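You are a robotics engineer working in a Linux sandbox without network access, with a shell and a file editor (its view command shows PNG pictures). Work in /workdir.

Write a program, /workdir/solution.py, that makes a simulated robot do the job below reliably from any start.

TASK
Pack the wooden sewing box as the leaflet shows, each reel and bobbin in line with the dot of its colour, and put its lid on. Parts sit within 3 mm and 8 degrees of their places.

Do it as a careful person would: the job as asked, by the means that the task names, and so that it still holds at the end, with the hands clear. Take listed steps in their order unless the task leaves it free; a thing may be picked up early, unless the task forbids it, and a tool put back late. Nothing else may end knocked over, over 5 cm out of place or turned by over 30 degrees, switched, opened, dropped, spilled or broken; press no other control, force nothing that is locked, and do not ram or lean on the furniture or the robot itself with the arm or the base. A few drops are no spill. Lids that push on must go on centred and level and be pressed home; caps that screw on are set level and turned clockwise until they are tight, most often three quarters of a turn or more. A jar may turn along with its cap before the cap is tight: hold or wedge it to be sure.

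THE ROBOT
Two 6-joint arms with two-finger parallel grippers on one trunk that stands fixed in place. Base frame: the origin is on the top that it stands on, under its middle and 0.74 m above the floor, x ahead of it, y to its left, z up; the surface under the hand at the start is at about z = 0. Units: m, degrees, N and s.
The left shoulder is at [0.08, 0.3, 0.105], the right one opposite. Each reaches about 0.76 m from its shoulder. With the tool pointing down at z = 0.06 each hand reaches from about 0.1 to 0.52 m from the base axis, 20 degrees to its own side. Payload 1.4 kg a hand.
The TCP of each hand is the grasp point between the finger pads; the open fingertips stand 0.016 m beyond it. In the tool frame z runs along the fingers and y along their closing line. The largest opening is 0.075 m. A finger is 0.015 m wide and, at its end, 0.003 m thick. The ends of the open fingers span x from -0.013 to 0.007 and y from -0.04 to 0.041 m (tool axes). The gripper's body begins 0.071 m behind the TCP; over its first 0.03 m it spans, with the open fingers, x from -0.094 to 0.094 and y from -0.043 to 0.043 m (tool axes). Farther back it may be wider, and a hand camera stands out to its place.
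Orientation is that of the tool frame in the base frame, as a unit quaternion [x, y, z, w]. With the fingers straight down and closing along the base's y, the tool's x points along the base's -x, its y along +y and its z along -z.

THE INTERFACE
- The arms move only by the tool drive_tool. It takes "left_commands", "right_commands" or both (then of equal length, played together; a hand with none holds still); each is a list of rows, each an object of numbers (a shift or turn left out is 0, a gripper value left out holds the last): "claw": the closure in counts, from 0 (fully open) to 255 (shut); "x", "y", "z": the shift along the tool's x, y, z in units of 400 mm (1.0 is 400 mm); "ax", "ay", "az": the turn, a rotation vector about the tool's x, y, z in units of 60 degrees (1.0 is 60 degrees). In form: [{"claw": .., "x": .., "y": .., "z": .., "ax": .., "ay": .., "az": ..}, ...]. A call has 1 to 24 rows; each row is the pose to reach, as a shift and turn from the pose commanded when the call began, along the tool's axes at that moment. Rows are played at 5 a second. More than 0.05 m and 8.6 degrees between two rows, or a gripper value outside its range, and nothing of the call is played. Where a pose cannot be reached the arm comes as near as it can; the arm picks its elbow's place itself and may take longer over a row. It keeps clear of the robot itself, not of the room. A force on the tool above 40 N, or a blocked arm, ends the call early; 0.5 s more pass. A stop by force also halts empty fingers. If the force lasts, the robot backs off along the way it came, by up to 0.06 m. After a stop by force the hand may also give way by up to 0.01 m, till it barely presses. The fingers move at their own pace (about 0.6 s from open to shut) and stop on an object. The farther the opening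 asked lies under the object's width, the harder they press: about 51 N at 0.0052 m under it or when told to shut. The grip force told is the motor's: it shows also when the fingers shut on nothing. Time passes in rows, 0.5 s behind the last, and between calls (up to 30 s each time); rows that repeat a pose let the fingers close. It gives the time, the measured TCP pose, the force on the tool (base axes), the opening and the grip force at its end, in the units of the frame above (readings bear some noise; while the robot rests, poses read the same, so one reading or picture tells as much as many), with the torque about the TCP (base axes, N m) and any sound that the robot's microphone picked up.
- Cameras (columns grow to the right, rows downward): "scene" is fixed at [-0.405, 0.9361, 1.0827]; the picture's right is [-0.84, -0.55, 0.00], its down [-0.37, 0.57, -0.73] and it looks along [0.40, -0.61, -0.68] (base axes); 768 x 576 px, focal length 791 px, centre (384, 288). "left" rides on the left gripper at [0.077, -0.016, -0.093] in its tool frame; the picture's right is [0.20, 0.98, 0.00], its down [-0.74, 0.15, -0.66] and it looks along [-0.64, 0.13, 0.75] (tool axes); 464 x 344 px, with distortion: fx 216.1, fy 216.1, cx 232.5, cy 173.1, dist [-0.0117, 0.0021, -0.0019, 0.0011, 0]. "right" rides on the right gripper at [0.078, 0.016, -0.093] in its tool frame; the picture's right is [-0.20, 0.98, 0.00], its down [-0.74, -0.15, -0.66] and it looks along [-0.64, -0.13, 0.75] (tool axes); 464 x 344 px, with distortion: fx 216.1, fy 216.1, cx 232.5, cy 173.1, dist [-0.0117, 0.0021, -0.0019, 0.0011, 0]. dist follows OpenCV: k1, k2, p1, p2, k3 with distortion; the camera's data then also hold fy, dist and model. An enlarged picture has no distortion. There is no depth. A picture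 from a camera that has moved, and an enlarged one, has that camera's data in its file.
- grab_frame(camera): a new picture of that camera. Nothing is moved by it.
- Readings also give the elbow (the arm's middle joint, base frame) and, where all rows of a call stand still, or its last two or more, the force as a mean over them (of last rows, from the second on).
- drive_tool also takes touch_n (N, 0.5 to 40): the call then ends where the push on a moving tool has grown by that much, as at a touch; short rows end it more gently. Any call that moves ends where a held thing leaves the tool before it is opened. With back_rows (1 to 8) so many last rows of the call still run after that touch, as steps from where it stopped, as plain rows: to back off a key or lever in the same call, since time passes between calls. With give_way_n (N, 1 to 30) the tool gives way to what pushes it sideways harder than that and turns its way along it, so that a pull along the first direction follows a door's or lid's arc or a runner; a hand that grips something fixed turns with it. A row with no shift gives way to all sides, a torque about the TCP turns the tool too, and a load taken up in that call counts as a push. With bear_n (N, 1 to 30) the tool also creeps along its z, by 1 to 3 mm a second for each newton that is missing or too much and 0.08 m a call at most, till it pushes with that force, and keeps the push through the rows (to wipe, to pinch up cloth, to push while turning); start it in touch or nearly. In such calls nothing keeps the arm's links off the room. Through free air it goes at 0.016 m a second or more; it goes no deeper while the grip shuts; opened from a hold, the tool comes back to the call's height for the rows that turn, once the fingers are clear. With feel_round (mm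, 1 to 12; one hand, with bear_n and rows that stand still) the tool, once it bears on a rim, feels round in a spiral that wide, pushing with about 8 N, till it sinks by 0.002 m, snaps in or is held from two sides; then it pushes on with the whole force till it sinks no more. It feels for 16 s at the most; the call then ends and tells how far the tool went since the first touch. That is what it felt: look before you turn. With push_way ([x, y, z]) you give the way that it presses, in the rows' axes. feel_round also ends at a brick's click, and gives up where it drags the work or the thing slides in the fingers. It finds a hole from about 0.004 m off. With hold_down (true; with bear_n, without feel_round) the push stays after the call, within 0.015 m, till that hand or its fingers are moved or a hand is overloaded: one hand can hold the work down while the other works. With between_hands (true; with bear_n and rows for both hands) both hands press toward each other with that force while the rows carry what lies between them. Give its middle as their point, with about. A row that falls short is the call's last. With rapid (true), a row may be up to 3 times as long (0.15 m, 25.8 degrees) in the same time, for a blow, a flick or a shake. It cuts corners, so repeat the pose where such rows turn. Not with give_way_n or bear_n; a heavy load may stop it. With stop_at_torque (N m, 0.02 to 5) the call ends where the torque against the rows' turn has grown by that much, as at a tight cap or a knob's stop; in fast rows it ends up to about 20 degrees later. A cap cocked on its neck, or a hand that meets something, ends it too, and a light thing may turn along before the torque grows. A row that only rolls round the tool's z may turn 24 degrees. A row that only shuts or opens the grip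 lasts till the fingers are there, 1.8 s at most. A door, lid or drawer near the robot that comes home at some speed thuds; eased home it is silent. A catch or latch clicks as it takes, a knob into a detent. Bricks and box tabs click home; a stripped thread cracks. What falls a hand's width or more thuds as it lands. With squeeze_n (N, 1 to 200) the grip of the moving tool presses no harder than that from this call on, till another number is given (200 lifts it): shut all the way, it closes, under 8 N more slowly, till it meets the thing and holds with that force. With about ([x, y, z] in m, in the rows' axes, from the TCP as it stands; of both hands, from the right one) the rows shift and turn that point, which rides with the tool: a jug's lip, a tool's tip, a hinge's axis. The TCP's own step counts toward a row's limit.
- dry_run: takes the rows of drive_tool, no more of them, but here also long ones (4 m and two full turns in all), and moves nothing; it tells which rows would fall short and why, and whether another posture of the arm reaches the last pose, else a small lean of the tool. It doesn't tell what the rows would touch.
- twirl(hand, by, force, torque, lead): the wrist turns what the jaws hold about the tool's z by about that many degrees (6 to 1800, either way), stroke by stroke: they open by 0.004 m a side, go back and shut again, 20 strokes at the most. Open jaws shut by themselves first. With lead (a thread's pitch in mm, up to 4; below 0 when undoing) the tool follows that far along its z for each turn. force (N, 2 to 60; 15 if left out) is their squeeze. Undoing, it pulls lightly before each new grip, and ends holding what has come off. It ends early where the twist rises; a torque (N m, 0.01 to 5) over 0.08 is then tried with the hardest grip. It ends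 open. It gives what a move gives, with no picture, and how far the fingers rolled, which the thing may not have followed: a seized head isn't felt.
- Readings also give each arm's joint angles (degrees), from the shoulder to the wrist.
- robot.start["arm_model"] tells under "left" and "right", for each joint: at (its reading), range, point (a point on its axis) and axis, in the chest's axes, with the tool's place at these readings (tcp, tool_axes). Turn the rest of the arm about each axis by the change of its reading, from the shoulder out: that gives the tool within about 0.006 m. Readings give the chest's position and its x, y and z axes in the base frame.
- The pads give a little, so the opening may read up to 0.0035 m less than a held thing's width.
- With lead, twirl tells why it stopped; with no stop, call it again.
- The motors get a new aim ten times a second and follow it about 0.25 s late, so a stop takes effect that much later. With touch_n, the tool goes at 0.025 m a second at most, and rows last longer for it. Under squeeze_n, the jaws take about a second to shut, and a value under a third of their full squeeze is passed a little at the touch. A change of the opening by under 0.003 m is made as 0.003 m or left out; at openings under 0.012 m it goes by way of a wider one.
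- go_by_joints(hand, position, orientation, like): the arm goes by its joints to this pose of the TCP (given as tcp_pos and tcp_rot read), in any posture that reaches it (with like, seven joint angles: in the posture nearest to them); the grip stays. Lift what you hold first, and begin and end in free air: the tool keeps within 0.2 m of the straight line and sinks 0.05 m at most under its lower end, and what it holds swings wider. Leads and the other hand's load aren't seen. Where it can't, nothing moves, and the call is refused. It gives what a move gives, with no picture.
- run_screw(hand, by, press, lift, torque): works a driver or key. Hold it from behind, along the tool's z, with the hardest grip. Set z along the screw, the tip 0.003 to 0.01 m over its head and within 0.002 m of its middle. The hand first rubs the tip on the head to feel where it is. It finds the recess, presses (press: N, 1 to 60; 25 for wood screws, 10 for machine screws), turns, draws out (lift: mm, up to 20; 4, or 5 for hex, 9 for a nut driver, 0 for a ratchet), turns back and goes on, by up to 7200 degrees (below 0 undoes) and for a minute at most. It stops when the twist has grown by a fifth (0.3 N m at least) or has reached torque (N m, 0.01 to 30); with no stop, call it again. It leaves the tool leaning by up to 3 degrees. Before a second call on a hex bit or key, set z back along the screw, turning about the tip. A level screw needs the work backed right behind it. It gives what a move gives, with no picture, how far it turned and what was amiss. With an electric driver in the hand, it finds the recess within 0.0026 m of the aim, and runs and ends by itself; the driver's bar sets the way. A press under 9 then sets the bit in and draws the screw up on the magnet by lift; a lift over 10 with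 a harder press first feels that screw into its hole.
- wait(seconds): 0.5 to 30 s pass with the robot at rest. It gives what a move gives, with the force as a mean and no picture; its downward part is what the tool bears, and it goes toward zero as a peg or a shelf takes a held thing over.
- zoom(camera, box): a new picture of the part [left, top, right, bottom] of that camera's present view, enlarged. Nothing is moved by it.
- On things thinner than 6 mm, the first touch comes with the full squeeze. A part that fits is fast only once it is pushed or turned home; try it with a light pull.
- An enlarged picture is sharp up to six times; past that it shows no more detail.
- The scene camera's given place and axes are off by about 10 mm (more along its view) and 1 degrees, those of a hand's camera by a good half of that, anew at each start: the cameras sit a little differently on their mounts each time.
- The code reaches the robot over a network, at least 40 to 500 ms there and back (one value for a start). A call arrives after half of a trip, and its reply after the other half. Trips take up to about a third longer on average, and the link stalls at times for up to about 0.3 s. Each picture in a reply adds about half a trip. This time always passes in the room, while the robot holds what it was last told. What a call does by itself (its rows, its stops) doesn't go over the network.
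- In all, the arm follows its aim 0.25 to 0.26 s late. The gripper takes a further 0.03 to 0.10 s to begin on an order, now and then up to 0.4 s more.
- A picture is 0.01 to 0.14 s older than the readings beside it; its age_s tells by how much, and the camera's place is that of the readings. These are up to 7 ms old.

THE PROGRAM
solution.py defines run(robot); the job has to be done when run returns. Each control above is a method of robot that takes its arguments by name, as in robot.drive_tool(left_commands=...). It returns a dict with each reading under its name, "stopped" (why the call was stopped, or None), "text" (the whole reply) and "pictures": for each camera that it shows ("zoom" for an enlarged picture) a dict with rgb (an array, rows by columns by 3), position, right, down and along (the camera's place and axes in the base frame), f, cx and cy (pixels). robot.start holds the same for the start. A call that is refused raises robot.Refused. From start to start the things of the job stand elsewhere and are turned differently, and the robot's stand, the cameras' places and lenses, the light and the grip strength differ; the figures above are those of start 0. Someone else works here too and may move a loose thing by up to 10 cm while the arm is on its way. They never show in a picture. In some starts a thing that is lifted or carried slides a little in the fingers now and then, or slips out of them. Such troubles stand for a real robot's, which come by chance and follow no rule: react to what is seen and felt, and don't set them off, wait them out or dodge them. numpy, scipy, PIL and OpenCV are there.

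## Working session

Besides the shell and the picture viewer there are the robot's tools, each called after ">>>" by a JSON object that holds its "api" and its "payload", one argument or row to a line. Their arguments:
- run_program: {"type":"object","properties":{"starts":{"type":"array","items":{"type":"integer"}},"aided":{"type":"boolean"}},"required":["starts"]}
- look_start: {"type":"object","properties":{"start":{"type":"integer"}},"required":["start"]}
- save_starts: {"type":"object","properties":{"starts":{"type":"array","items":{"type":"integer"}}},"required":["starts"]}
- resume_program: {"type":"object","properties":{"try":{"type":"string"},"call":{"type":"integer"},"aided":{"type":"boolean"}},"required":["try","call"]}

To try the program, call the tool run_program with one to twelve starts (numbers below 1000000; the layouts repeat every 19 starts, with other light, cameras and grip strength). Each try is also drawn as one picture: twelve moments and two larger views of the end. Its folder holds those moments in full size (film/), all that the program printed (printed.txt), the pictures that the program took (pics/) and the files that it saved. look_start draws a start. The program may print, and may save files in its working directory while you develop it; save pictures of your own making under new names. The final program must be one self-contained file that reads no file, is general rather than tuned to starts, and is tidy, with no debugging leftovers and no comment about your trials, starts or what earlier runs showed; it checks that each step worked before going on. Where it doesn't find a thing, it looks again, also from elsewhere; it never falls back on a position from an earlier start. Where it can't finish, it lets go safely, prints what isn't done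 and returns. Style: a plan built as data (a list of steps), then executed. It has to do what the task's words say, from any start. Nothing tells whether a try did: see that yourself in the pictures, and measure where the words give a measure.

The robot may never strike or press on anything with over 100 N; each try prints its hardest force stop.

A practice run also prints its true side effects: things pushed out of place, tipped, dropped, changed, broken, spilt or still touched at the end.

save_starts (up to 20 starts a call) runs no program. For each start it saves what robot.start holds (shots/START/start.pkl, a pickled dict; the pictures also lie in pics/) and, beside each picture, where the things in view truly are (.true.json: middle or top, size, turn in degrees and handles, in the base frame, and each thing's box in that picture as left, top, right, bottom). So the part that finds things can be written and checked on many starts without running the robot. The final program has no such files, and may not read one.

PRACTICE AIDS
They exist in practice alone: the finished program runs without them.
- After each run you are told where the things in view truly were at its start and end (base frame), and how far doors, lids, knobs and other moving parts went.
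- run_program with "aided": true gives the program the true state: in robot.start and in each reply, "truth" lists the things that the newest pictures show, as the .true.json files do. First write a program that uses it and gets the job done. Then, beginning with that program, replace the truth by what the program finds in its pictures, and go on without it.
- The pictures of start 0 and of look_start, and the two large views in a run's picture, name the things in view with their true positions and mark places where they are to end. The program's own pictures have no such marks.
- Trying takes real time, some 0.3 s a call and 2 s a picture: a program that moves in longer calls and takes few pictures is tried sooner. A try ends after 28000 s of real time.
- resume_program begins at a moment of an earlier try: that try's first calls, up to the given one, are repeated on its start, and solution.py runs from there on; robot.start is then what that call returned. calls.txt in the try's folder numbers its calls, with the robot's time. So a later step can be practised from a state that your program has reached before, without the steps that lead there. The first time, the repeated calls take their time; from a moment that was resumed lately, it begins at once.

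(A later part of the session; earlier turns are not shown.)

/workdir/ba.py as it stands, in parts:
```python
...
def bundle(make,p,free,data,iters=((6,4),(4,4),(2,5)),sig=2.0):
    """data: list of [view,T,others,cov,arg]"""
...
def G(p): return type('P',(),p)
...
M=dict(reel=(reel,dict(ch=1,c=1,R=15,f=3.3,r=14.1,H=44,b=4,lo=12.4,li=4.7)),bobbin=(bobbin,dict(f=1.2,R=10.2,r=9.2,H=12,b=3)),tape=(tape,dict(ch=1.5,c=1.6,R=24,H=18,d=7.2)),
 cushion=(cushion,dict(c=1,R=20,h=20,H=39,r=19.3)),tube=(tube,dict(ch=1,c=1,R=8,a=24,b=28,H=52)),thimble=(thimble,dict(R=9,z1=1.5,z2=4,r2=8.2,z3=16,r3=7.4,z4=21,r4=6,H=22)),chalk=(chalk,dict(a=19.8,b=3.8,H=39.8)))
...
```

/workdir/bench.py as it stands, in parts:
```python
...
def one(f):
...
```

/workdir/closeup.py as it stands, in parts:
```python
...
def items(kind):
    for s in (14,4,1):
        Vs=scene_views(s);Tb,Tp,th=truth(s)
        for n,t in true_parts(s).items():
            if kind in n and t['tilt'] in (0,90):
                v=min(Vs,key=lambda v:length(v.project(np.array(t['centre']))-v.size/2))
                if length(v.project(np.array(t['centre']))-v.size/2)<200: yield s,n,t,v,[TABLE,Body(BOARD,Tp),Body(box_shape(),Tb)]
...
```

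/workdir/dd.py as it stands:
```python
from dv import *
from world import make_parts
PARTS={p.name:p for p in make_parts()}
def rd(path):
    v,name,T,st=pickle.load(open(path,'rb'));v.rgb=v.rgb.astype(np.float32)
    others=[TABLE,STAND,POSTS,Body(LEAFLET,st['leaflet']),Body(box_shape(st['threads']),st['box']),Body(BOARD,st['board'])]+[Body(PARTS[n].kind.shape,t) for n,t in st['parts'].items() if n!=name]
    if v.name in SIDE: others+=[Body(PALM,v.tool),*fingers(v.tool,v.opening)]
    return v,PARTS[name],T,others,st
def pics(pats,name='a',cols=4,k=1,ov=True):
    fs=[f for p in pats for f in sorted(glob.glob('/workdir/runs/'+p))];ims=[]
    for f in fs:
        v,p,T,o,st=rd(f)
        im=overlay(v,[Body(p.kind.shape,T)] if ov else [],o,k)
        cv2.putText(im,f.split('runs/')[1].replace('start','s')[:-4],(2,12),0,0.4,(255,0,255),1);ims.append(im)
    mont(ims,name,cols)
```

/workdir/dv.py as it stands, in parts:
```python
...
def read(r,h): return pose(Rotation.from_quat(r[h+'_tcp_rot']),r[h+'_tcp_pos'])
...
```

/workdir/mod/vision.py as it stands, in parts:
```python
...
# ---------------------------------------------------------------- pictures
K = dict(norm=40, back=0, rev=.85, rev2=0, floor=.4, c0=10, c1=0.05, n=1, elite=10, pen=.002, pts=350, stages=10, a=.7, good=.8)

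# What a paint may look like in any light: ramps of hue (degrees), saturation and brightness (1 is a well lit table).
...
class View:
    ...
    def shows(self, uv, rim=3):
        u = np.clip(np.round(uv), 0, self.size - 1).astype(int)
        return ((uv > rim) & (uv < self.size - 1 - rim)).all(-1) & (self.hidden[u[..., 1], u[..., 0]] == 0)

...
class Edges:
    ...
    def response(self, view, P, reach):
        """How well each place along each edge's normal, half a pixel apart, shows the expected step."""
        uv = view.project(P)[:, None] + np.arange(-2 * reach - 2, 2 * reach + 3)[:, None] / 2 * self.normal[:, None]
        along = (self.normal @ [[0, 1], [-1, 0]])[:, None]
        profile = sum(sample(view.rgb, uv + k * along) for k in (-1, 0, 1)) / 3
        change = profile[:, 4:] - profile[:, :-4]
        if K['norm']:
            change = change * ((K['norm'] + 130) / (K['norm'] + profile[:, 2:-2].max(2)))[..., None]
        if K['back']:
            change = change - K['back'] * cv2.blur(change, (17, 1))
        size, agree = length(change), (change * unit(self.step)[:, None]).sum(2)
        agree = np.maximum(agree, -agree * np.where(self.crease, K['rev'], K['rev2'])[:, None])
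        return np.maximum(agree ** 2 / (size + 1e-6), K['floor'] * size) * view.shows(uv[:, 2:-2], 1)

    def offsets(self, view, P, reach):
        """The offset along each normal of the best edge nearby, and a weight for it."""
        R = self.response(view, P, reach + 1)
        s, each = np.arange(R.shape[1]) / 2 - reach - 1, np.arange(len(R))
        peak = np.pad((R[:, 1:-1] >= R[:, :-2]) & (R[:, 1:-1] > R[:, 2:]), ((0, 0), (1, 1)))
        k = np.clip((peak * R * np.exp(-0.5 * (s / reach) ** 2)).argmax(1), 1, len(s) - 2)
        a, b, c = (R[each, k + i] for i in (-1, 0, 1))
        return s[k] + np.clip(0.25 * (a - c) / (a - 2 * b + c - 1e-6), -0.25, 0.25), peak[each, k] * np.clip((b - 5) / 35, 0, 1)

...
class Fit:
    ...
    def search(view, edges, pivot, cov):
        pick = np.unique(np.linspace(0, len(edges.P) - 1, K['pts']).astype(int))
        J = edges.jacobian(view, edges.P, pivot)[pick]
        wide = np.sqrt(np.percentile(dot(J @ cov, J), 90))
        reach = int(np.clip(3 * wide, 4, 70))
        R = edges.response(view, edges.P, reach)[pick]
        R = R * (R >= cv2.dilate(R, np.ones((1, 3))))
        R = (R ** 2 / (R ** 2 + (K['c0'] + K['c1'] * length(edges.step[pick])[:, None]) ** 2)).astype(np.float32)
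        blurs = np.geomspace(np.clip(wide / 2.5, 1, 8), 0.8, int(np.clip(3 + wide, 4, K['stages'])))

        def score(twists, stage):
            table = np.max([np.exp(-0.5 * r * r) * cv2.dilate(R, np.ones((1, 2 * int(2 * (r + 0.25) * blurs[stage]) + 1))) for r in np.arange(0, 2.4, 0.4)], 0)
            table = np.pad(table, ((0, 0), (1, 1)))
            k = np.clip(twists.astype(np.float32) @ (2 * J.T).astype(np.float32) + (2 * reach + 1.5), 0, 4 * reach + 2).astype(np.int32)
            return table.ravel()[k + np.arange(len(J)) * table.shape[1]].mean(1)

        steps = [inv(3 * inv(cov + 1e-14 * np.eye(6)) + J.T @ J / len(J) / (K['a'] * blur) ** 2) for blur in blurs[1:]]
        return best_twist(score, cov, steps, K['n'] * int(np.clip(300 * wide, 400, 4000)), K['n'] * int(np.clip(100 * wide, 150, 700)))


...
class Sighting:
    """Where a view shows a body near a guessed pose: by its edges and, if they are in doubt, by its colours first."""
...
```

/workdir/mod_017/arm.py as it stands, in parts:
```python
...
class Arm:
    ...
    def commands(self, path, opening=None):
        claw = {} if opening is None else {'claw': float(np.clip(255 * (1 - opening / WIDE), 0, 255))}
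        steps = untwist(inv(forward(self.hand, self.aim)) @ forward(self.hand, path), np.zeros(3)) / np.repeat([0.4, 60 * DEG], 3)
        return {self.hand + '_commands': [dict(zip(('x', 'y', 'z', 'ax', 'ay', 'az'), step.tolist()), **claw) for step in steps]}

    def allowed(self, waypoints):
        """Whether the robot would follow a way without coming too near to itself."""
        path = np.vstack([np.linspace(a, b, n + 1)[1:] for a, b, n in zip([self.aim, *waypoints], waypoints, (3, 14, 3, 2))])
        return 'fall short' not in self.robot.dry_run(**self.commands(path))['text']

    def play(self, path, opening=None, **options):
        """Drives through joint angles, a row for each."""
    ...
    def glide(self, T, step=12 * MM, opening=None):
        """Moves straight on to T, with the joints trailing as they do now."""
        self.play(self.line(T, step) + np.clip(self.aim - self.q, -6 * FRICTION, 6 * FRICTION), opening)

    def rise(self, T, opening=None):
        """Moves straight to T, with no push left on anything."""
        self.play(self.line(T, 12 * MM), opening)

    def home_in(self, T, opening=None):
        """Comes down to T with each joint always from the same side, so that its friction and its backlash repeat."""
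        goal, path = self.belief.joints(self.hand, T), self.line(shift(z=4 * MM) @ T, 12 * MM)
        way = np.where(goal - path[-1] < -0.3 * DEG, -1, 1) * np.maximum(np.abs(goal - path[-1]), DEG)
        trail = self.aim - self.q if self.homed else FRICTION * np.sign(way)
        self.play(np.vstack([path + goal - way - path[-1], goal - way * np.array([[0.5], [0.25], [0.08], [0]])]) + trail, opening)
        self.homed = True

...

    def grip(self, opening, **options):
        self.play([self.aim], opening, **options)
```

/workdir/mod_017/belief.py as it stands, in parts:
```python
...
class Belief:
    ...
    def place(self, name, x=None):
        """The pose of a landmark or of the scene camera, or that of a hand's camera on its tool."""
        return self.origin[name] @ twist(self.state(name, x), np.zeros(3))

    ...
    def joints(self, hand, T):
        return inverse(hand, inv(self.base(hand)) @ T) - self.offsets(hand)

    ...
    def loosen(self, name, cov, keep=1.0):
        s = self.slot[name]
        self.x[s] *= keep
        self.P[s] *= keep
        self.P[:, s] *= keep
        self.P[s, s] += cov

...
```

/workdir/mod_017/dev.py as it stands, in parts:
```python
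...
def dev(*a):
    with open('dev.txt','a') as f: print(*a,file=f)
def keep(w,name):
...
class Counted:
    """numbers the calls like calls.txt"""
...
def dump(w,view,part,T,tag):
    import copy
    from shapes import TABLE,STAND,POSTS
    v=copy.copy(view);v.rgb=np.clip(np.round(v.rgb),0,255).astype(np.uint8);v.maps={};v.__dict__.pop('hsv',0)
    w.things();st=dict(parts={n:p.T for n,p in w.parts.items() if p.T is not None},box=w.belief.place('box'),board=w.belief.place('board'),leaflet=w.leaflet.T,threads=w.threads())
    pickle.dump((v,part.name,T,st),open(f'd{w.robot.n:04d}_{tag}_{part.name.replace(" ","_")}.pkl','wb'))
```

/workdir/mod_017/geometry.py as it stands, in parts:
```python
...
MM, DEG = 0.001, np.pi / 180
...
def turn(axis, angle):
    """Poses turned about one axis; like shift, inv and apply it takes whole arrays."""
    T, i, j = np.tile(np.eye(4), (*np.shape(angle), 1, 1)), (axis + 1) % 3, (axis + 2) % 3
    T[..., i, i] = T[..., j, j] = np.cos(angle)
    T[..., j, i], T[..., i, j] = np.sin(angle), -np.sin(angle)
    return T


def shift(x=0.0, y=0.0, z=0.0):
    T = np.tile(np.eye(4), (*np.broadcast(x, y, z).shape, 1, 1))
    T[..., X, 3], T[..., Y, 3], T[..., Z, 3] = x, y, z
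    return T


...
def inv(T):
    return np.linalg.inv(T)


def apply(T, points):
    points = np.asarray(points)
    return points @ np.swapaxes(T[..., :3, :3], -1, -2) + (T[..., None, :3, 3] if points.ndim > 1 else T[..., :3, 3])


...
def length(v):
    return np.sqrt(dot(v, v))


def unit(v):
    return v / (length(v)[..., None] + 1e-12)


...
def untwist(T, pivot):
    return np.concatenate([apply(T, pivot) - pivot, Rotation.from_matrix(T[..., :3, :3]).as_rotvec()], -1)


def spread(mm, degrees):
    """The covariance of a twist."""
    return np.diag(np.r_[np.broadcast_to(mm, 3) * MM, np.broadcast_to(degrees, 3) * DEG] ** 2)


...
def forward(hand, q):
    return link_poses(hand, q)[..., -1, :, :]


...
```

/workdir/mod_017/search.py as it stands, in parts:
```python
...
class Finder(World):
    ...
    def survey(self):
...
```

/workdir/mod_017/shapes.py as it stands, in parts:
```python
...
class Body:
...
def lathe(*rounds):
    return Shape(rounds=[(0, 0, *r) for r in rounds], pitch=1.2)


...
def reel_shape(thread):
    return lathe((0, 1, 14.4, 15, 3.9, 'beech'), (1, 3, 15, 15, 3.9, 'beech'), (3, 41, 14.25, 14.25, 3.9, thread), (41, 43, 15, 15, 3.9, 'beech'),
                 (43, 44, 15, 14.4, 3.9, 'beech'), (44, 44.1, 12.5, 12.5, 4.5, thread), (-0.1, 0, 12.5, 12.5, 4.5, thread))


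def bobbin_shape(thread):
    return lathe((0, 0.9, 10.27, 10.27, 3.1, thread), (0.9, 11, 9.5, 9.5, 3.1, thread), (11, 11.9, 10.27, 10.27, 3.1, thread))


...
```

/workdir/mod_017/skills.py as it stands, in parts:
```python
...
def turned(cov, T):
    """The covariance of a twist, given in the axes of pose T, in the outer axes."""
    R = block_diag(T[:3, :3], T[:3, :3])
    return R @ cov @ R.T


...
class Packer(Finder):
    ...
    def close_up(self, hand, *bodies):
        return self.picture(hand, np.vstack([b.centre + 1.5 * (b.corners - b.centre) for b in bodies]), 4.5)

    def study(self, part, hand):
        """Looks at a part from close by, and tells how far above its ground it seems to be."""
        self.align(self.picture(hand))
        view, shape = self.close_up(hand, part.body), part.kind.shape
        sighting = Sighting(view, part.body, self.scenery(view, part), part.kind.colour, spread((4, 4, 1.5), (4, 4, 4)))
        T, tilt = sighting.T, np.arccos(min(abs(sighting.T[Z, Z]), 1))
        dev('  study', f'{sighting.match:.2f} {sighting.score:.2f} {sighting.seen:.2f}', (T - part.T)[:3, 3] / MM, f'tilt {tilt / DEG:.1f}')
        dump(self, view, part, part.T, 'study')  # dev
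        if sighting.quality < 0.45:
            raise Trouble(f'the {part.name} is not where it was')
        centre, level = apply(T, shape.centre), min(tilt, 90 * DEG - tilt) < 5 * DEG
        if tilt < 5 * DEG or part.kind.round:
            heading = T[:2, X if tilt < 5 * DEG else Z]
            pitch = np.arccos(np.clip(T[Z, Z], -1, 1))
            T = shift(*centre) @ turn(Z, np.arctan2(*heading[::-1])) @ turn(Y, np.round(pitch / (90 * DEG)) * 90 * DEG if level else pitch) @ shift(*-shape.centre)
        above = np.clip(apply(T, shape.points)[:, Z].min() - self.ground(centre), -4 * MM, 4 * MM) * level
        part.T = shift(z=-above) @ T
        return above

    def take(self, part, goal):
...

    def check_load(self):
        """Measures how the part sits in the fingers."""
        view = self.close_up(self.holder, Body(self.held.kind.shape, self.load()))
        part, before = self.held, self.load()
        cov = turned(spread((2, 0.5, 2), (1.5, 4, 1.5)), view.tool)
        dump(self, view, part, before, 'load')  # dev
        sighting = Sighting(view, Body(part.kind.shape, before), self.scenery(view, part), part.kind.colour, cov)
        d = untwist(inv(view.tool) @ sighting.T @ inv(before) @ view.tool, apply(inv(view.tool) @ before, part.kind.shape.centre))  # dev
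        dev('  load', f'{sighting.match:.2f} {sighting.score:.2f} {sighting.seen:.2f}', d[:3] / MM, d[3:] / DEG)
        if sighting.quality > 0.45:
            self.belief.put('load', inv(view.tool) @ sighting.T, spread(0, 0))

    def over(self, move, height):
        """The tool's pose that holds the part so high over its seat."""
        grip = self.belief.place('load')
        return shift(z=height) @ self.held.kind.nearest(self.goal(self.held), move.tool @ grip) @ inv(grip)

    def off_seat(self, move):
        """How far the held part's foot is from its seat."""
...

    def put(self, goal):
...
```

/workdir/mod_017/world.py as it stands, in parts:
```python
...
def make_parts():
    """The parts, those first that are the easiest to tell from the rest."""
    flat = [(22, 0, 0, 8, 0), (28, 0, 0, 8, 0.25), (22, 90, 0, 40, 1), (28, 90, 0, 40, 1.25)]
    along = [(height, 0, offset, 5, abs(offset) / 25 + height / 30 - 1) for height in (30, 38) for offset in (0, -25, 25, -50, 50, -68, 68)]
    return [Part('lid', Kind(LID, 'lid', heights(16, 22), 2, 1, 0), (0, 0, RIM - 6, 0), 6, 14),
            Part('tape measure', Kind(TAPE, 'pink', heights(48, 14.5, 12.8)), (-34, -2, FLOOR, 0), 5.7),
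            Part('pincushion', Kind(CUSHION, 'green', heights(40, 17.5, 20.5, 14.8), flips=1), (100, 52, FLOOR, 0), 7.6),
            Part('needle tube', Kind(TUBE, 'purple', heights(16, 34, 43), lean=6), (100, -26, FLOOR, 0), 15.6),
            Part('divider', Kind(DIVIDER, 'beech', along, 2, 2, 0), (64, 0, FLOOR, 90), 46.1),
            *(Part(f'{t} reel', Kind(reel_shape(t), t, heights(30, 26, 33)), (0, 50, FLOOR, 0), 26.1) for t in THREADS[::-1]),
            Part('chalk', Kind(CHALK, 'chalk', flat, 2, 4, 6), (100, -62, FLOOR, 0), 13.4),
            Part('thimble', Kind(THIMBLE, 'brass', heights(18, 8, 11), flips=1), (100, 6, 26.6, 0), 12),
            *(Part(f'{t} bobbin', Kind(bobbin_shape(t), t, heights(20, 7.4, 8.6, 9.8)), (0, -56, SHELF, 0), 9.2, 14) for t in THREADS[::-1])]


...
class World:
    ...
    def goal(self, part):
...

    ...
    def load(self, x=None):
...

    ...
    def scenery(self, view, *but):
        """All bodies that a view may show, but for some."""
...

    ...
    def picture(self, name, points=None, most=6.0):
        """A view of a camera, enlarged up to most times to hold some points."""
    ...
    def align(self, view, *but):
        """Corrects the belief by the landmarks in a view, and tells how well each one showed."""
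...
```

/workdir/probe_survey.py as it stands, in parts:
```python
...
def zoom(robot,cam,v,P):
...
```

```bash
cd /workdir && python - <<'EOF'
s=open('/workdir/mod/vision.py').read()
s=s.replace("K = dict(norm=40, back=0, rev=.85, rev2=0, floor=.4, c0=10, c1=0.05, n=1, elite=10, pen=.002, pts=350, stages=10, a=.7, good=.8)\n","")
a=s.index("        if K['norm']:");b=s.index("    def offsets(")
s=s[:a]+'''        size, agree = length(change), dot(change, unit(self.step)[:, None])
        agree = np.maximum(agree, -0.9 * agree * self.crease[:, None])
        return np.maximum(agree ** 2 / (size + 1e-6), 0.45 * size) * view.shows(uv[:, 2:-2], 1)

'''+s[b:]
for k,v in dict(c0=10,c1=0.05,elite=10,pen=0.005,pts=350,stages=10,a=0.7,good=0.8).items(): s=s.replace(f"K['{k}']",str(v))
s=s.replace("K['n'] * ","")
s=s.replace('shows the expected step."""','shows the expected step; shadows may turn a crease round."""')
open('/workdir/mod/vision.py','w').write(s)
EOF
grep -n "K\[" mod/vision.py; cat ba.py | head -60
```

```text
from closeup import *
def bundle(make,p,free,data,iters=((6,4),(4,4),(2,5)),sig=2.0):
    """data: list of [view,T,others,cov,arg]"""
    p=dict(p);p0=dict(p)
    for reach,n in iters:
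      for it in range(n):
        H=np.eye(len(free))/sig**2;g=-np.array([p[k]-p0[k] for k in free])/sig**2;keep=[];sc=[];cache={}
        for D in data:
            v,T,others,cov,arg=D
            if arg not in cache:
                S=make(p,arg);Sd=[]
                for k in free:
                    for eps in (0.01,-0.01):
                        s=make({**p,k:p[k]+eps},arg)
                        if len(s.points)==len(S.points) and len(s.flanks)==len(S.flanks) and np.abs(s.points-S.points).max()<1e-4: break
                    else: s=S
                    Sd.append((s,eps))
                cache[arg]=S,Sd
            S,Sd=cache[arg];b=Body(S,T);e=Edges(v,[b],others,most=1500)
            if len(e.P)<15: continue
            miss,w=e.offsets(v,e.P,reach);w=w/(1+(miss/(0.35*reach))**2)**2/0.6**2
            piv=b.centre;J=e.jacobian(v,e.P,piv);eye=apply(inv(T),v.eye)
            K=np.array([((apply(T,s.edges(eye)[0][e.index])-e.P)*J[:,:3]).sum(1)/eps for s,eps in Sd]).T.reshape(len(J),-1)
            A=np.linalg.inv(J.T@(J*w[:,None])+np.linalg.inv(cov));B=J.T@(K*w[:,None]);a=J.T@(w*miss)
            H+=K.T@(K*w[:,None])-B.T@A@B;g+=K.T@(w*miss)-B.T@A@a;keep.append((D,A,B,a,piv));sc.append(np.mean((np.abs(miss)<1)&(w>.1)))
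        d=np.linalg.solve(H,g)*1.2
        for k,x in zip(free,d): p[k]+=x
        for D,A,B,a,piv in keep: D[1]=twist(A@(a-B@d),piv)@D[1]
    sd=np.sqrt(np.diag(np.linalg.inv(H)))
    print('score',np.round(np.mean(sc),2),len(sc),', '.join(f'{k}={p[k]:.2f}'+(f'(±{s:.2f})' if s>0.1 else '') for k,s in zip(free,sd)))
    return p
def G(p): return type('P',(),p)
def reel(p,t):
    g=G(p);return lathe((0,g.ch,g.R-g.c,g.R,g.b,'beech'),(g.ch,g.f,g.R,g.R,g.b,'beech'),(g.f,g.H-g.f,g.r,g.r,g.b,t),(g.H-g.f,g.H-g.ch,g.R,g.R,g.b,'beech'),(g.H-g.ch,g.H,g.R,g.R-g.c,g.b,'beech'),(g.H,g.H+.1,g.lo,g.lo,g.li,t),(-.1,0,g.lo,g.lo,g.li,t))
def bobbin(p,t):
    g=G(p);return lathe((0,g.f,g.R,g.R,g.b,t),(g.f,g.H-g.f,g.r,g.r,g.b,t),(g.H-g.f,g.H,g.R,g.R,g.b,t))
def tape(p,t):
    g=G(p);return lathe((0,g.ch,g.R-g.c,g.R,0,t),(g.ch,g.H-g.ch,g.R,g.R,0,t),(g.H-g.ch,g.H,g.R,g.R-g.c,0,t),(g.H,g.H+.1,g.d,g.d,0,'white'))
def cushion(p,t):
    g=G(p);D=[(g.h+(g.H-g.h)*np.sin(a),g.r*np.cos(a)) for a in np.linspace(0,88,9)*DEG]
    return lathe((0,g.c,g.R-g.c,g.R,0,'beech'),(g.c,g.h,g.R,g.R,0,'beech'),*((z0,z1,r0,r1,0,t) for (z0,r0),(z1,r1) in zip(D,D[1:])))
def tube(p,t):
    g=G(p);return lathe((0,g.ch,g.R-g.c,g.R,0,t),(g.ch,g.a,g.R,g.R,0,t),(g.a,g.b,g.R,g.R,0,'steel'),(g.b,g.H-g.ch,g.R,g.R,0,t),(g.H-g.ch,g.H,g.R,g.R-g.c,0,t))
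def thimble(p,t):
    g=G(p);return lathe((0,g.z1,g.R,g.R,6.5,t),(g.z1,g.z2,g.R,g.r2,6.5,t),(g.z2,g.z3,g.r2,g.r3,6.5,t),(g.z3,g.z4,g.r3,g.r4,0,t),(g.z4,g.H,g.r4,.1,0,'gold'))
def chalk(p,t):
    g=G(p);return Shape([(-g.a,g.a,-g.b,g.b,0,g.H,t)],pitch=1.0)
M=dict(reel=(reel,dict(ch=1,c=1,R=15,f=3.3,r=14.1,H=44,b=4,lo=12.4,li=4.7)),bobbin=(bobbin,dict(f=1.2,R=10.2,r=9.2,H=12,b=3)),tape=(tape,dict(ch=1.5,c=1.6,R=24,H=18,d=7.2)),
 cushion=(cushion,dict(c=1,R=20,h=20,H=39,r=19.3)),tube=(tube,dict(ch=1,c=1,R=8,a=24,b=28,H=52)),thimble=(thimble,dict(R=9,z1=1.5,z2=4,r2=8.2,z3=16,r3=7.4,z4=21,r4=6,H=22)),chalk=(chalk,dict(a=19.8,b=3.8,H=39.8)))
if __name__=='__main__':
    P={p.name:p for p in make_parts()};ims=[]
    for kind in sys.argv[1:]:
        make,p=M[kind];data=[]
        for s,n,t,v,o in items(kind):
            c=P[n].kind.colour;T,sc=place(make(p,c),t,v,o,c)
            data.append([v,T,o,spread((2,2,.001),(.001,.001,2)) if t['tilt']==0 else spread((2,2,.001),2),c])
        p=bundle(make,p,list(p),data)
        ims+=[crop(v,Body(make(p,c),T),o,300) for v,T,o,_,c in data[::max(1,len(data)//3)][:3]]
    mont(ims,'a',5)
```

```bash
cd /workdir && export OMP_NUM_THREADS=1 && cat > ba2.py <<'EOF'
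from bench import *
from ba import bundle,M,G
def cushion(p,t):
    g=G(p);R=[g.r0,g.r1,g.r2,g.r3,g.r4,g.r5,g.r6];Zs=[g.h,27,30.5,34,37,39.5,g.H]
    return lathe((0,g.c,g.R-g.c,g.R,0,'beech'),(g.c,g.h,g.R,g.R,0,'beech'),*((Zs[i],Zs[i+1],R[i],R[i+1],0,t) for i in range(6)))
M['cushion']=(cushion,dict(c=.9,R=20,h=23.5,H=41,r0=19.4,r1=19,r2=17.8,r3=15.7,r4=12.8,r5=8.8,r6=4.5))
M['bobbin']=(M['bobbin'][0],dict(f=.9,R=10.27,r=9.5,H=11.9,b=3.1))
M['tube']=(M['tube'][0],dict(ch=1,c=.9,R=8,a=24,b=28,H=52))
M['thimble']=(M['thimble'][0],dict(R=9.1,z1=2,z2=4,r2=8.5,z3=18,r3=7.6,z4=21.1,r4=6,H=22))
M['reel']=(M['reel'][0],dict(ch=1,c=.6,R=15,f=3,r=14.25,H=44,b=3.9,lo=12.5,li=4.5))
FIX=dict(bobbin='R',cushion='R',tube='H',thimble='H',reel='H',tape='R',chalk='H')
def go(kind):
    make,p=M[kind];data=[]
    for f in sorted(glob.glob(f'runs/*/d0*{kind}*.pkl')):
        if '_wide_' in f: continue
        r=one(f)
        if r[6]<.5 or r[7]<.6: continue
        v,P,T,o,st=rd(f);data.append([v,r[3],o,spread(1.5,1.5),P.kind.colour])
    print(kind,end=' ');bundle(make,p,[k for k in p if k!=FIX[kind]],data,iters=((4,3),(3,3),(2,3)),sig=1)
if __name__=='__main__':
    for k in sys.argv[1:]: go(k)
EOF
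(python ba2.py bobbin tube cushion tape > /tmp/a.txt 2>&1 &) ; python ba2.py reel thimble chalk; sleep 5; cat /tmp/a.txt
```

```text
reel score 0.84 52 ch=2.95, c=0.53, R=14.99, f=3.09, r=14.24, b=3.88, lo=12.45, li=4.47
thimble score 0.58 9 R=9.18, z1=1.69, z2=3.21(±0.22), r2=8.60, z3=17.94, r3=7.63, z4=21.01, r4=6.01
chalk score 0.86 10 a=19.30(±0.13), b=3.85
bobbin score 0.69 34 f=0.74, r=9.50, H=11.50, b=3.12
tube score 0.79 10 ch=1.02, c=1.00, R=7.88, a=23.89, b=28.07
cushion score 0.53 11 c=0.69, h=23.27, H=41.19(±1.00), r0=19.37, r1=19.46, r2=18.05, r3=16.36, r4=12.38, r5=7.92(±0.14), r6=4.54(±1.00)
tape score 0.85 8 ch=2.03, c=2.03, H=18.06, d=6.97
```

```bash
cd /workdir && export OMP_NUM_THREADS=1 && python - <<'EOF'
s=open('/workdir/mod/shapes.py').read()
s=s.replace("lathe((0, 0.9, 10.27, 10.27, 3.1, thread), (0.9, 11, 9.5, 9.5, 3.1, thread), (11, 11.9, 10.27, 10.27, 3.1, thread))","lathe((0, 0.8, 10.27, 10.27, 3.1, thread), (0.8, 10.8, 9.5, 9.5, 3.1, thread), (10.8, 11.6, 10.27, 10.27, 3.1, thread))")
s=s.replace("""lathe((0, 1, 14.4, 15, 3.9, 'beech'), (1, 3, 15, 15, 3.9, 'beech'), (3, 41, 14.25, 14.25, 3.9, thread), (41, 43, 15, 15, 3.9, 'beech'),
                 (43, 44, 15, 14.4, 3.9, 'beech'), (44, 44.1, 12.5, 12.5, 4.5, thread), (-0.1, 0, 12.5, 12.5, 4.5, thread))""","""lathe((0, 1, 14.4, 15, 3.9, 'beech'), (1, 3, 15, 15, 3.9, 'beech'), (3, 41, 14.25, 14.25, 3.9, thread), (41, 43, 15, 15, 3.9, 'beech'),
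                 (43, 44, 15, 14.4, 3.9, 'beech'), (44, 44.1, 12.5, 12.5, 4.5, thread), (-0.1, 0, 12.5, 12.5, 4.5, thread))""")
open('/workdir/mod/shapes.py','w').write(s)
s=open('/workdir/mod/arm.py').read()
s=s.replace('''    def grip(self''','''    def feel(self, radius, force):
        """Bears straight down and feels round, so many mm wide, for a way in."""
        down = inv(forward(self.hand, self.aim)) @ forward(self.hand, self.aim + self.belief.joints(self.hand, shift(z=-5 * MM) @ self.tool) - self.q)
        self.play([self.aim], bear_n=force, feel_round=radius, push_way=unit(down[:3, 3]).tolist())
        self.aim = self.q

    def grip(self''')
s=s.replace("""        return 'fall short' not in self.robot.dry_run(**self.commands(path))['text']""","""        text = self.robot.dry_run(**self.commands(path))['text']
        if 'fall short' in text: dev('  DRY', text[:260], self.q / DEG, waypoints[-1] / DEG)  # dev
        return 'fall short' not in text""")
open('/workdir/mod/arm.py','w').write(s)
s=open('/workdir/mod/skills.py').read()
a=s.index("    def check_load(");b=s.index("    def over(")
s=s[:a]+'''    def check_load(self):
        """Measures how the part sits in the fingers; it may have slid."""
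        view = self.close_up(self.holder, Body(self.held.kind.shape, self.load()))
        part, body, others = self.held, Body(self.held.kind.shape, self.load()), self.scenery(view, self.held)
        dump(self, view, part, body.T, 'load')  # dev
        firm, slid = (Sighting(view, body, others, part.kind.colour, turned(cov, view.tool))
                      for cov in (spread((1.5, 0.6, 1.5), 0.8), spread((4, 0.6, 4), (1.5, 6, 1.5))))
        sighting = slid if slid.score > firm.score + 0.08 else firm
        d = untwist(inv(view.tool) @ sighting.T @ inv(body.T) @ view.tool, apply(inv(view.tool), body.centre))  # dev
        dev('  load', 'SLID' * (sighting is slid), f'{sighting.match:.2f} {firm.score:.2f} {slid.score:.2f} {sighting.seen:.2f}', d[:3] / MM, d[3:] / DEG)
        if sighting.quality > 0.45:
            self.belief.put('load', inv(view.tool) @ sighting.T, spread(0, 0))

'''+s[b:]
s=s.replace("        if sighting.quality < 0.45:\n","        if sighting.match + sighting.score < 0.9:\n")
open('/workdir/mod/skills.py','w').write(s)
EOF
cat > solution.py <<'EOF'
import sys,pickle,time; sys.path.insert(0,'/workdir/mod')
from skills import *
class P(Packer):
    def tr(self,tag):
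        key=self.held.name.split()[-1];r=self.robot.zoom(camera=self.holder,box=[132,100,332,250]);g=self.goal(self.held)
        ts=[t for t in r.get('truth',[]) if key in t['name']];bx=[t for t in r.get('truth',[]) if 'sewing box' in t['name'] and 'lid' not in t['name']]
        if ts and bx:
            B=shift(*bx[0]['centre'][:2])@turn(Z,bx[0]['yaw']*DEG);c=apply(inv(self.belief.place('box'))@g,self.held.kind.shape.centre)
            t=min(ts,key=lambda t:length(apply(B,c)-t['centre']));dev('    TRUE',tag,(t['centre']-apply(B,c))/MM,'tilt',t['tilt'])
    def insert(self,move):
        part,arm,catch=self.held,self.arms[self.holder],self.held.catch*MM
        self.belief.loosen('box',spread((0.7,0.7,0),(0,0,0.2)))
        self.align(self.picture(self.holder))
        for off,F in (((2.5,0),8),((0,-2.5),4),((-2,2),12),((0,0),8)):
            if part.push and off==(0,-2.5): continue
            O=shift(off[0]*MM,off[1]*MM)
            for k in range(2):
                arm.home_in(O@self.over(move,catch+3*MM))
                self.align(self.picture(self.holder))
                if k==0: self.check_load()
            dev('  try',off,F,'at',self.off_seat(move)[:3]/MM,'trail',(arm.aim-arm.q)/DEG*10)
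            arm.glide(O@self.over(move,catch-3*MM),2.5*MM)
            dev('  touch',self.off_seat(move)[:3]/MM,arm.force,self.robot.t);self.tr('touch')
            try: arm.feel(5,F)
            except Trouble as e: dev('  T',e)
            dev('  felt',self.off_seat(move)[:3]/MM,self.off_seat(move)[3:]/DEG,arm.force,self.robot.t);self.tr('felt')
            self.check_load();dev('  seen',self.off_seat(move)[:3]/MM,self.off_seat(move)[3:]/DEG)
            if off!=(0,0):
                arm.rise(shift(z=catch+12*MM-self.off_seat(move)[Z])@arm.tool);dev('  risen trail',(arm.aim-arm.q)/DEG*10)
def run(robot):
    robot=Counted(robot);w=P(robot);t0=time.time()
    w.survey();keep(w,f'state{robot.n}')
    dev('survey',robot.n,robot.t,round(time.time()-t0),[n for n,p in w.parts.items() if p.T is None])
    for n in ('chalk','needle tube','pincushion','black bobbin','divider','lid'):
        p=w.parts[n]
        try:
          for k in range(4):
            dev(n,robot.n,robot.t,round(time.time()-t0))
            if p.T is None: break
            w.take(p,w.goal(p));w.put(w.goal(p))
            if p.packed: break
        except Trouble as e:
            dev('TROUBLE',e)
            if w.held: break
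        keep(w,f'state{robot.n}')
EOF
python -c "import solution"
```

```text
(no output)
```

>>> {"api": "run_program", "payload": {
  "starts": [3,0,4],
  "aided": true
}}

```text
start 3: the program ran to its end; ended at 475 s after 265 calls; force stops 0; side effects: kit cushion is still touched; picture: runs/018_start3/film.png
truly, at the start (base frame, m): wooden sewing box middle [0.392, 0.233, 0.034], turned -89.0 degrees; cotton reel middle [0.522, -0.092, 0.022], turned 2.0 degrees; plastic bobbin middle [0.3, -0.195, 0.006], turned 71.0 degrees; cotton reel middle [0.349, -0.156, 0.028], turned -169.0 degrees; plastic bobbin middle [0.323, 0.024, 0.012], turned 91.0 degrees; cotton reel middle [0.435, 0.028, 0.028], turned -90.0 degrees; plastic bobbin middle [0.081, -0.132, 0.006], turned -105.0 degrees; cotton reel middle [0.435, -0.034, 0.028], turned -90.0 degrees; plastic bobbin middle [0.187, 0.032, 0.006], turned -115.0 degrees; cotton reel middle [0.39, -0.094, 0.028], turned 174.0 degrees; plastic bobbin middle [0.338, -0.044, 0.012], turned -122.0 degrees; pink tape measure middle [0.124, -0.021, 0.009], turned -153.0 degrees; green pincushion middle [0.315, -0.096, 0.026], turned -90.0 degrees; brass thimble middle [0.418, 0.066, 0.011], turned -17.0 degrees; purple needle tube middle [0.451, -0.096, 0.032], turned 14.0 degrees; blue marking chalk middle [0.375, 0.028, 0.026], turned -90.0 degrees
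truly, at the end (base frame, m): wooden sewing box middle [0.383, 0.235, 0.034], turned -92.0 degrees; cotton reel middle [0.534, -0.093, 0.022], turned 13.0 degrees; plastic bobbin middle [0.3, -0.195, 0.006], turned 71.0 degrees; cotton reel middle [0.36, -0.158, 0.028], turned -172.0 degrees; plastic bobbin middle [0.34, 0.027, 0.012], turned 86.0 degrees; cotton reel middle [0.454, 0.022, 0.028], turned -92.0 degrees; plastic bobbin middle [0.081, -0.132, 0.006], turned -105.0 degrees; cotton reel middle [0.485, -0.089, 0.028], turned -104.0 degrees; plastic bobbin middle [0.187, 0.032, 0.006], turned -115.0 degrees; cotton reel middle [0.404, -0.098, 0.028], turned 172.0 degrees; plastic bobbin middle [0.354, -0.045, 0.012], turned -125.0 degrees; pink tape measure middle [0.124, -0.021, 0.009], turned -153.0 degrees; green pincushion middle [0.326, 0.557, 0.063], turned -26.0 degrees; brass thimble middle [0.418, 0.066, 0.011], turned -17.0 degrees; purple needle tube middle [0.336, 0.134, 0.036], turned -70.0 degrees; blue marking chalk middle [0.308, 0.138, 0.036], turned -92.0 degrees

start 0: the program ran to its end; ended at 665 s after 359 calls; force stops 0; side effects: kit divider is still touched; picture: runs/018_start0/film.png
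truly, at the start (base frame, m): wooden sewing box middle [0.365, 0.13, 0.034], turned -90.0 degrees; cotton reel middle [0.512, -0.3, 0.022], turned -55.0 degrees; plastic bobbin middle [0.106, -0.069, 0.006], turned 118.0 degrees; cotton reel middle [0.375, -0.258, 0.028], turned -90.0 degrees; plastic bobbin middle [0.381, -0.162, 0.012], turned 155.0 degrees; cotton reel middle [0.415, -0.055, 0.028], turned 77.0 degrees; plastic bobbin middle [0.266, -0.224, 0.012], turned -117.0 degrees; cotton reel middle [0.414, -0.109, 0.028], turned 5.0 degrees; cotton reel middle [0.435, -0.258, 0.028], turned -90.0 degrees; plastic bobbin middle [0.315, -0.258, 0.012], turned -90.0 degrees; pink tape measure middle [0.275, -0.077, 0.015], turned 57.0 degrees; green pincushion middle [0.315, -0.196, 0.026], turned -90.0 degrees; purple needle tube middle [0.393, -0.208, 0.032], turned 159.0 degrees; blue marking chalk middle [0.375, -0.072, 0.026], turned -90.0 degrees; wooden divider middle [0.487, -0.165, 0.031], turned 0.0 degrees; sewing box lid middle [0.333, 0.403, 0.024], turned 179.0 degrees
truly, at the end (base frame, m): wooden sewing box middle [0.362, 0.139, 0.034], turned -86.0 degrees; cotton reel middle [0.512, -0.3, 0.022], turned -55.0 degrees; plastic bobbin middle [0.106, -0.069, 0.006], turned 118.0 degrees; cotton reel middle [0.375, -0.258, 0.028], turned -90.0 degrees; plastic bobbin middle [0.302, 0.206, 0.038], turned 128.0 degrees; cotton reel middle [0.415, -0.055, 0.028], turned 77.0 degrees; cotton reel middle [0.414, -0.109, 0.028], turned 5.0 degrees; plastic bobbin middle [0.045, -0.155, 0.006], turned -145.0 degrees; cotton reel middle [0.435, -0.258, 0.028], turned -90.0 degrees; pink tape measure middle [0.275, -0.077, 0.015], turned 57.0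 degrees; green pincushion middle [0.42, 0.043, 0.028], turned -86.0 degrees; purple needle tube middle [0.326, 0.025, 0.034], turned -120.0 degrees; blue marking chalk middle [0.306, 0.038, 0.034], turned -88.0 degrees; wooden divider middle [0.371, 0.072, 0.088], turned -87.0 degrees; sewing box lid middle [0.333, 0.403, 0.024], turned 179.0 degrees; parts board middle [0.365, -0.165, 0.01], turned -90.0 degrees

start 4: the program ran to its end; ended at 602 s after 349 calls; force stops 1, the hardest at 57 N; side effects: none; picture: runs/018_start4/film.png
truly, at the start (base frame, m): wooden sewing box middle [0.303, 0.236, 0.034], turned 157.0 degrees; cotton reel middle [0.435, -0.096, 0.028], turned -90.0 degrees; plastic bobbin middle [0.257, -0.014, 0.012], turned -123.0 degrees; cotton reel middle [0.374, -0.184, 0.028], turned -135.0 degrees; plastic bobbin middle [0.315, -0.034, 0.012], turned -90.0 degrees; cotton reel middle [0.385, -0.064, 0.028], turned 148.0 degrees; plastic bobbin middle [0.13, 0.016, 0.006], turned -82.0 degrees; cotton reel middle [0.309, -0.174, 0.028], turned 120.0 degrees; plastic bobbin middle [0.138, -0.035, 0.006], turned 156.0 degrees; cotton reel middle [0.435, -0.158, 0.028], turned -90.0 degrees; plastic bobbin middle [0.313, 0.02, 0.012], turned -22.0 degrees; pink tape measure middle [0.056, -0.091, 0.009], turned -8.0 degrees; green pincushion middle [0.315, -0.096, 0.026], turned -90.0 degrees; brass thimble middle [0.508, -0.209, 0.008], turned -1.0 degrees; purple needle tube middle [0.389, -0.129, 0.032], turned 165.0 degrees; blue marking chalk middle [0.375, 0.028, 0.026], turned -90.0 degrees
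truly, at the end (base frame, m): wooden sewing box middle [0.292, 0.226, 0.034], turned 162.0 degrees; cotton reel middle [0.435, -0.096, 0.028], turned -90.0 degrees; plastic bobbin middle [0.257, -0.014, 0.012], turned -123.0 degrees; cotton reel middle [0.374, -0.184, 0.028], turned -135.0 degrees; plastic bobbin middle [0.361, 0.27, 0.042], turned -136.0 degrees; cotton reel middle [0.385, -0.064, 0.028], turned 146.0 degrees; plastic bobbin middle [0.13, 0.016, 0.006], turned -82.0 degrees; cotton reel middle [0.309, -0.174, 0.028], turned 120.0 degrees; plastic bobbin middle [0.138, -0.035, 0.006], turned 156.0 degrees; cotton reel middle [0.435, -0.158, 0.028], turned -90.0 degrees; plastic bobbin middle [0.313, 0.02, 0.012], turned -22.0 degrees; pink tape measure middle [0.056, -0.091, 0.009], turned -8.0 degrees; green pincushion middle [0.18, 0.207, 0.028], turned -122.0 degrees; brass thimble middle [0.508, -0.209, 0.008], turned -1.0 degrees; purple needle tube middle [0.235, 0.268, 0.016], turned 155.0 degrees; blue marking chalk middle [0.216, 0.316, 0.028], turned -18.0 degrees
```

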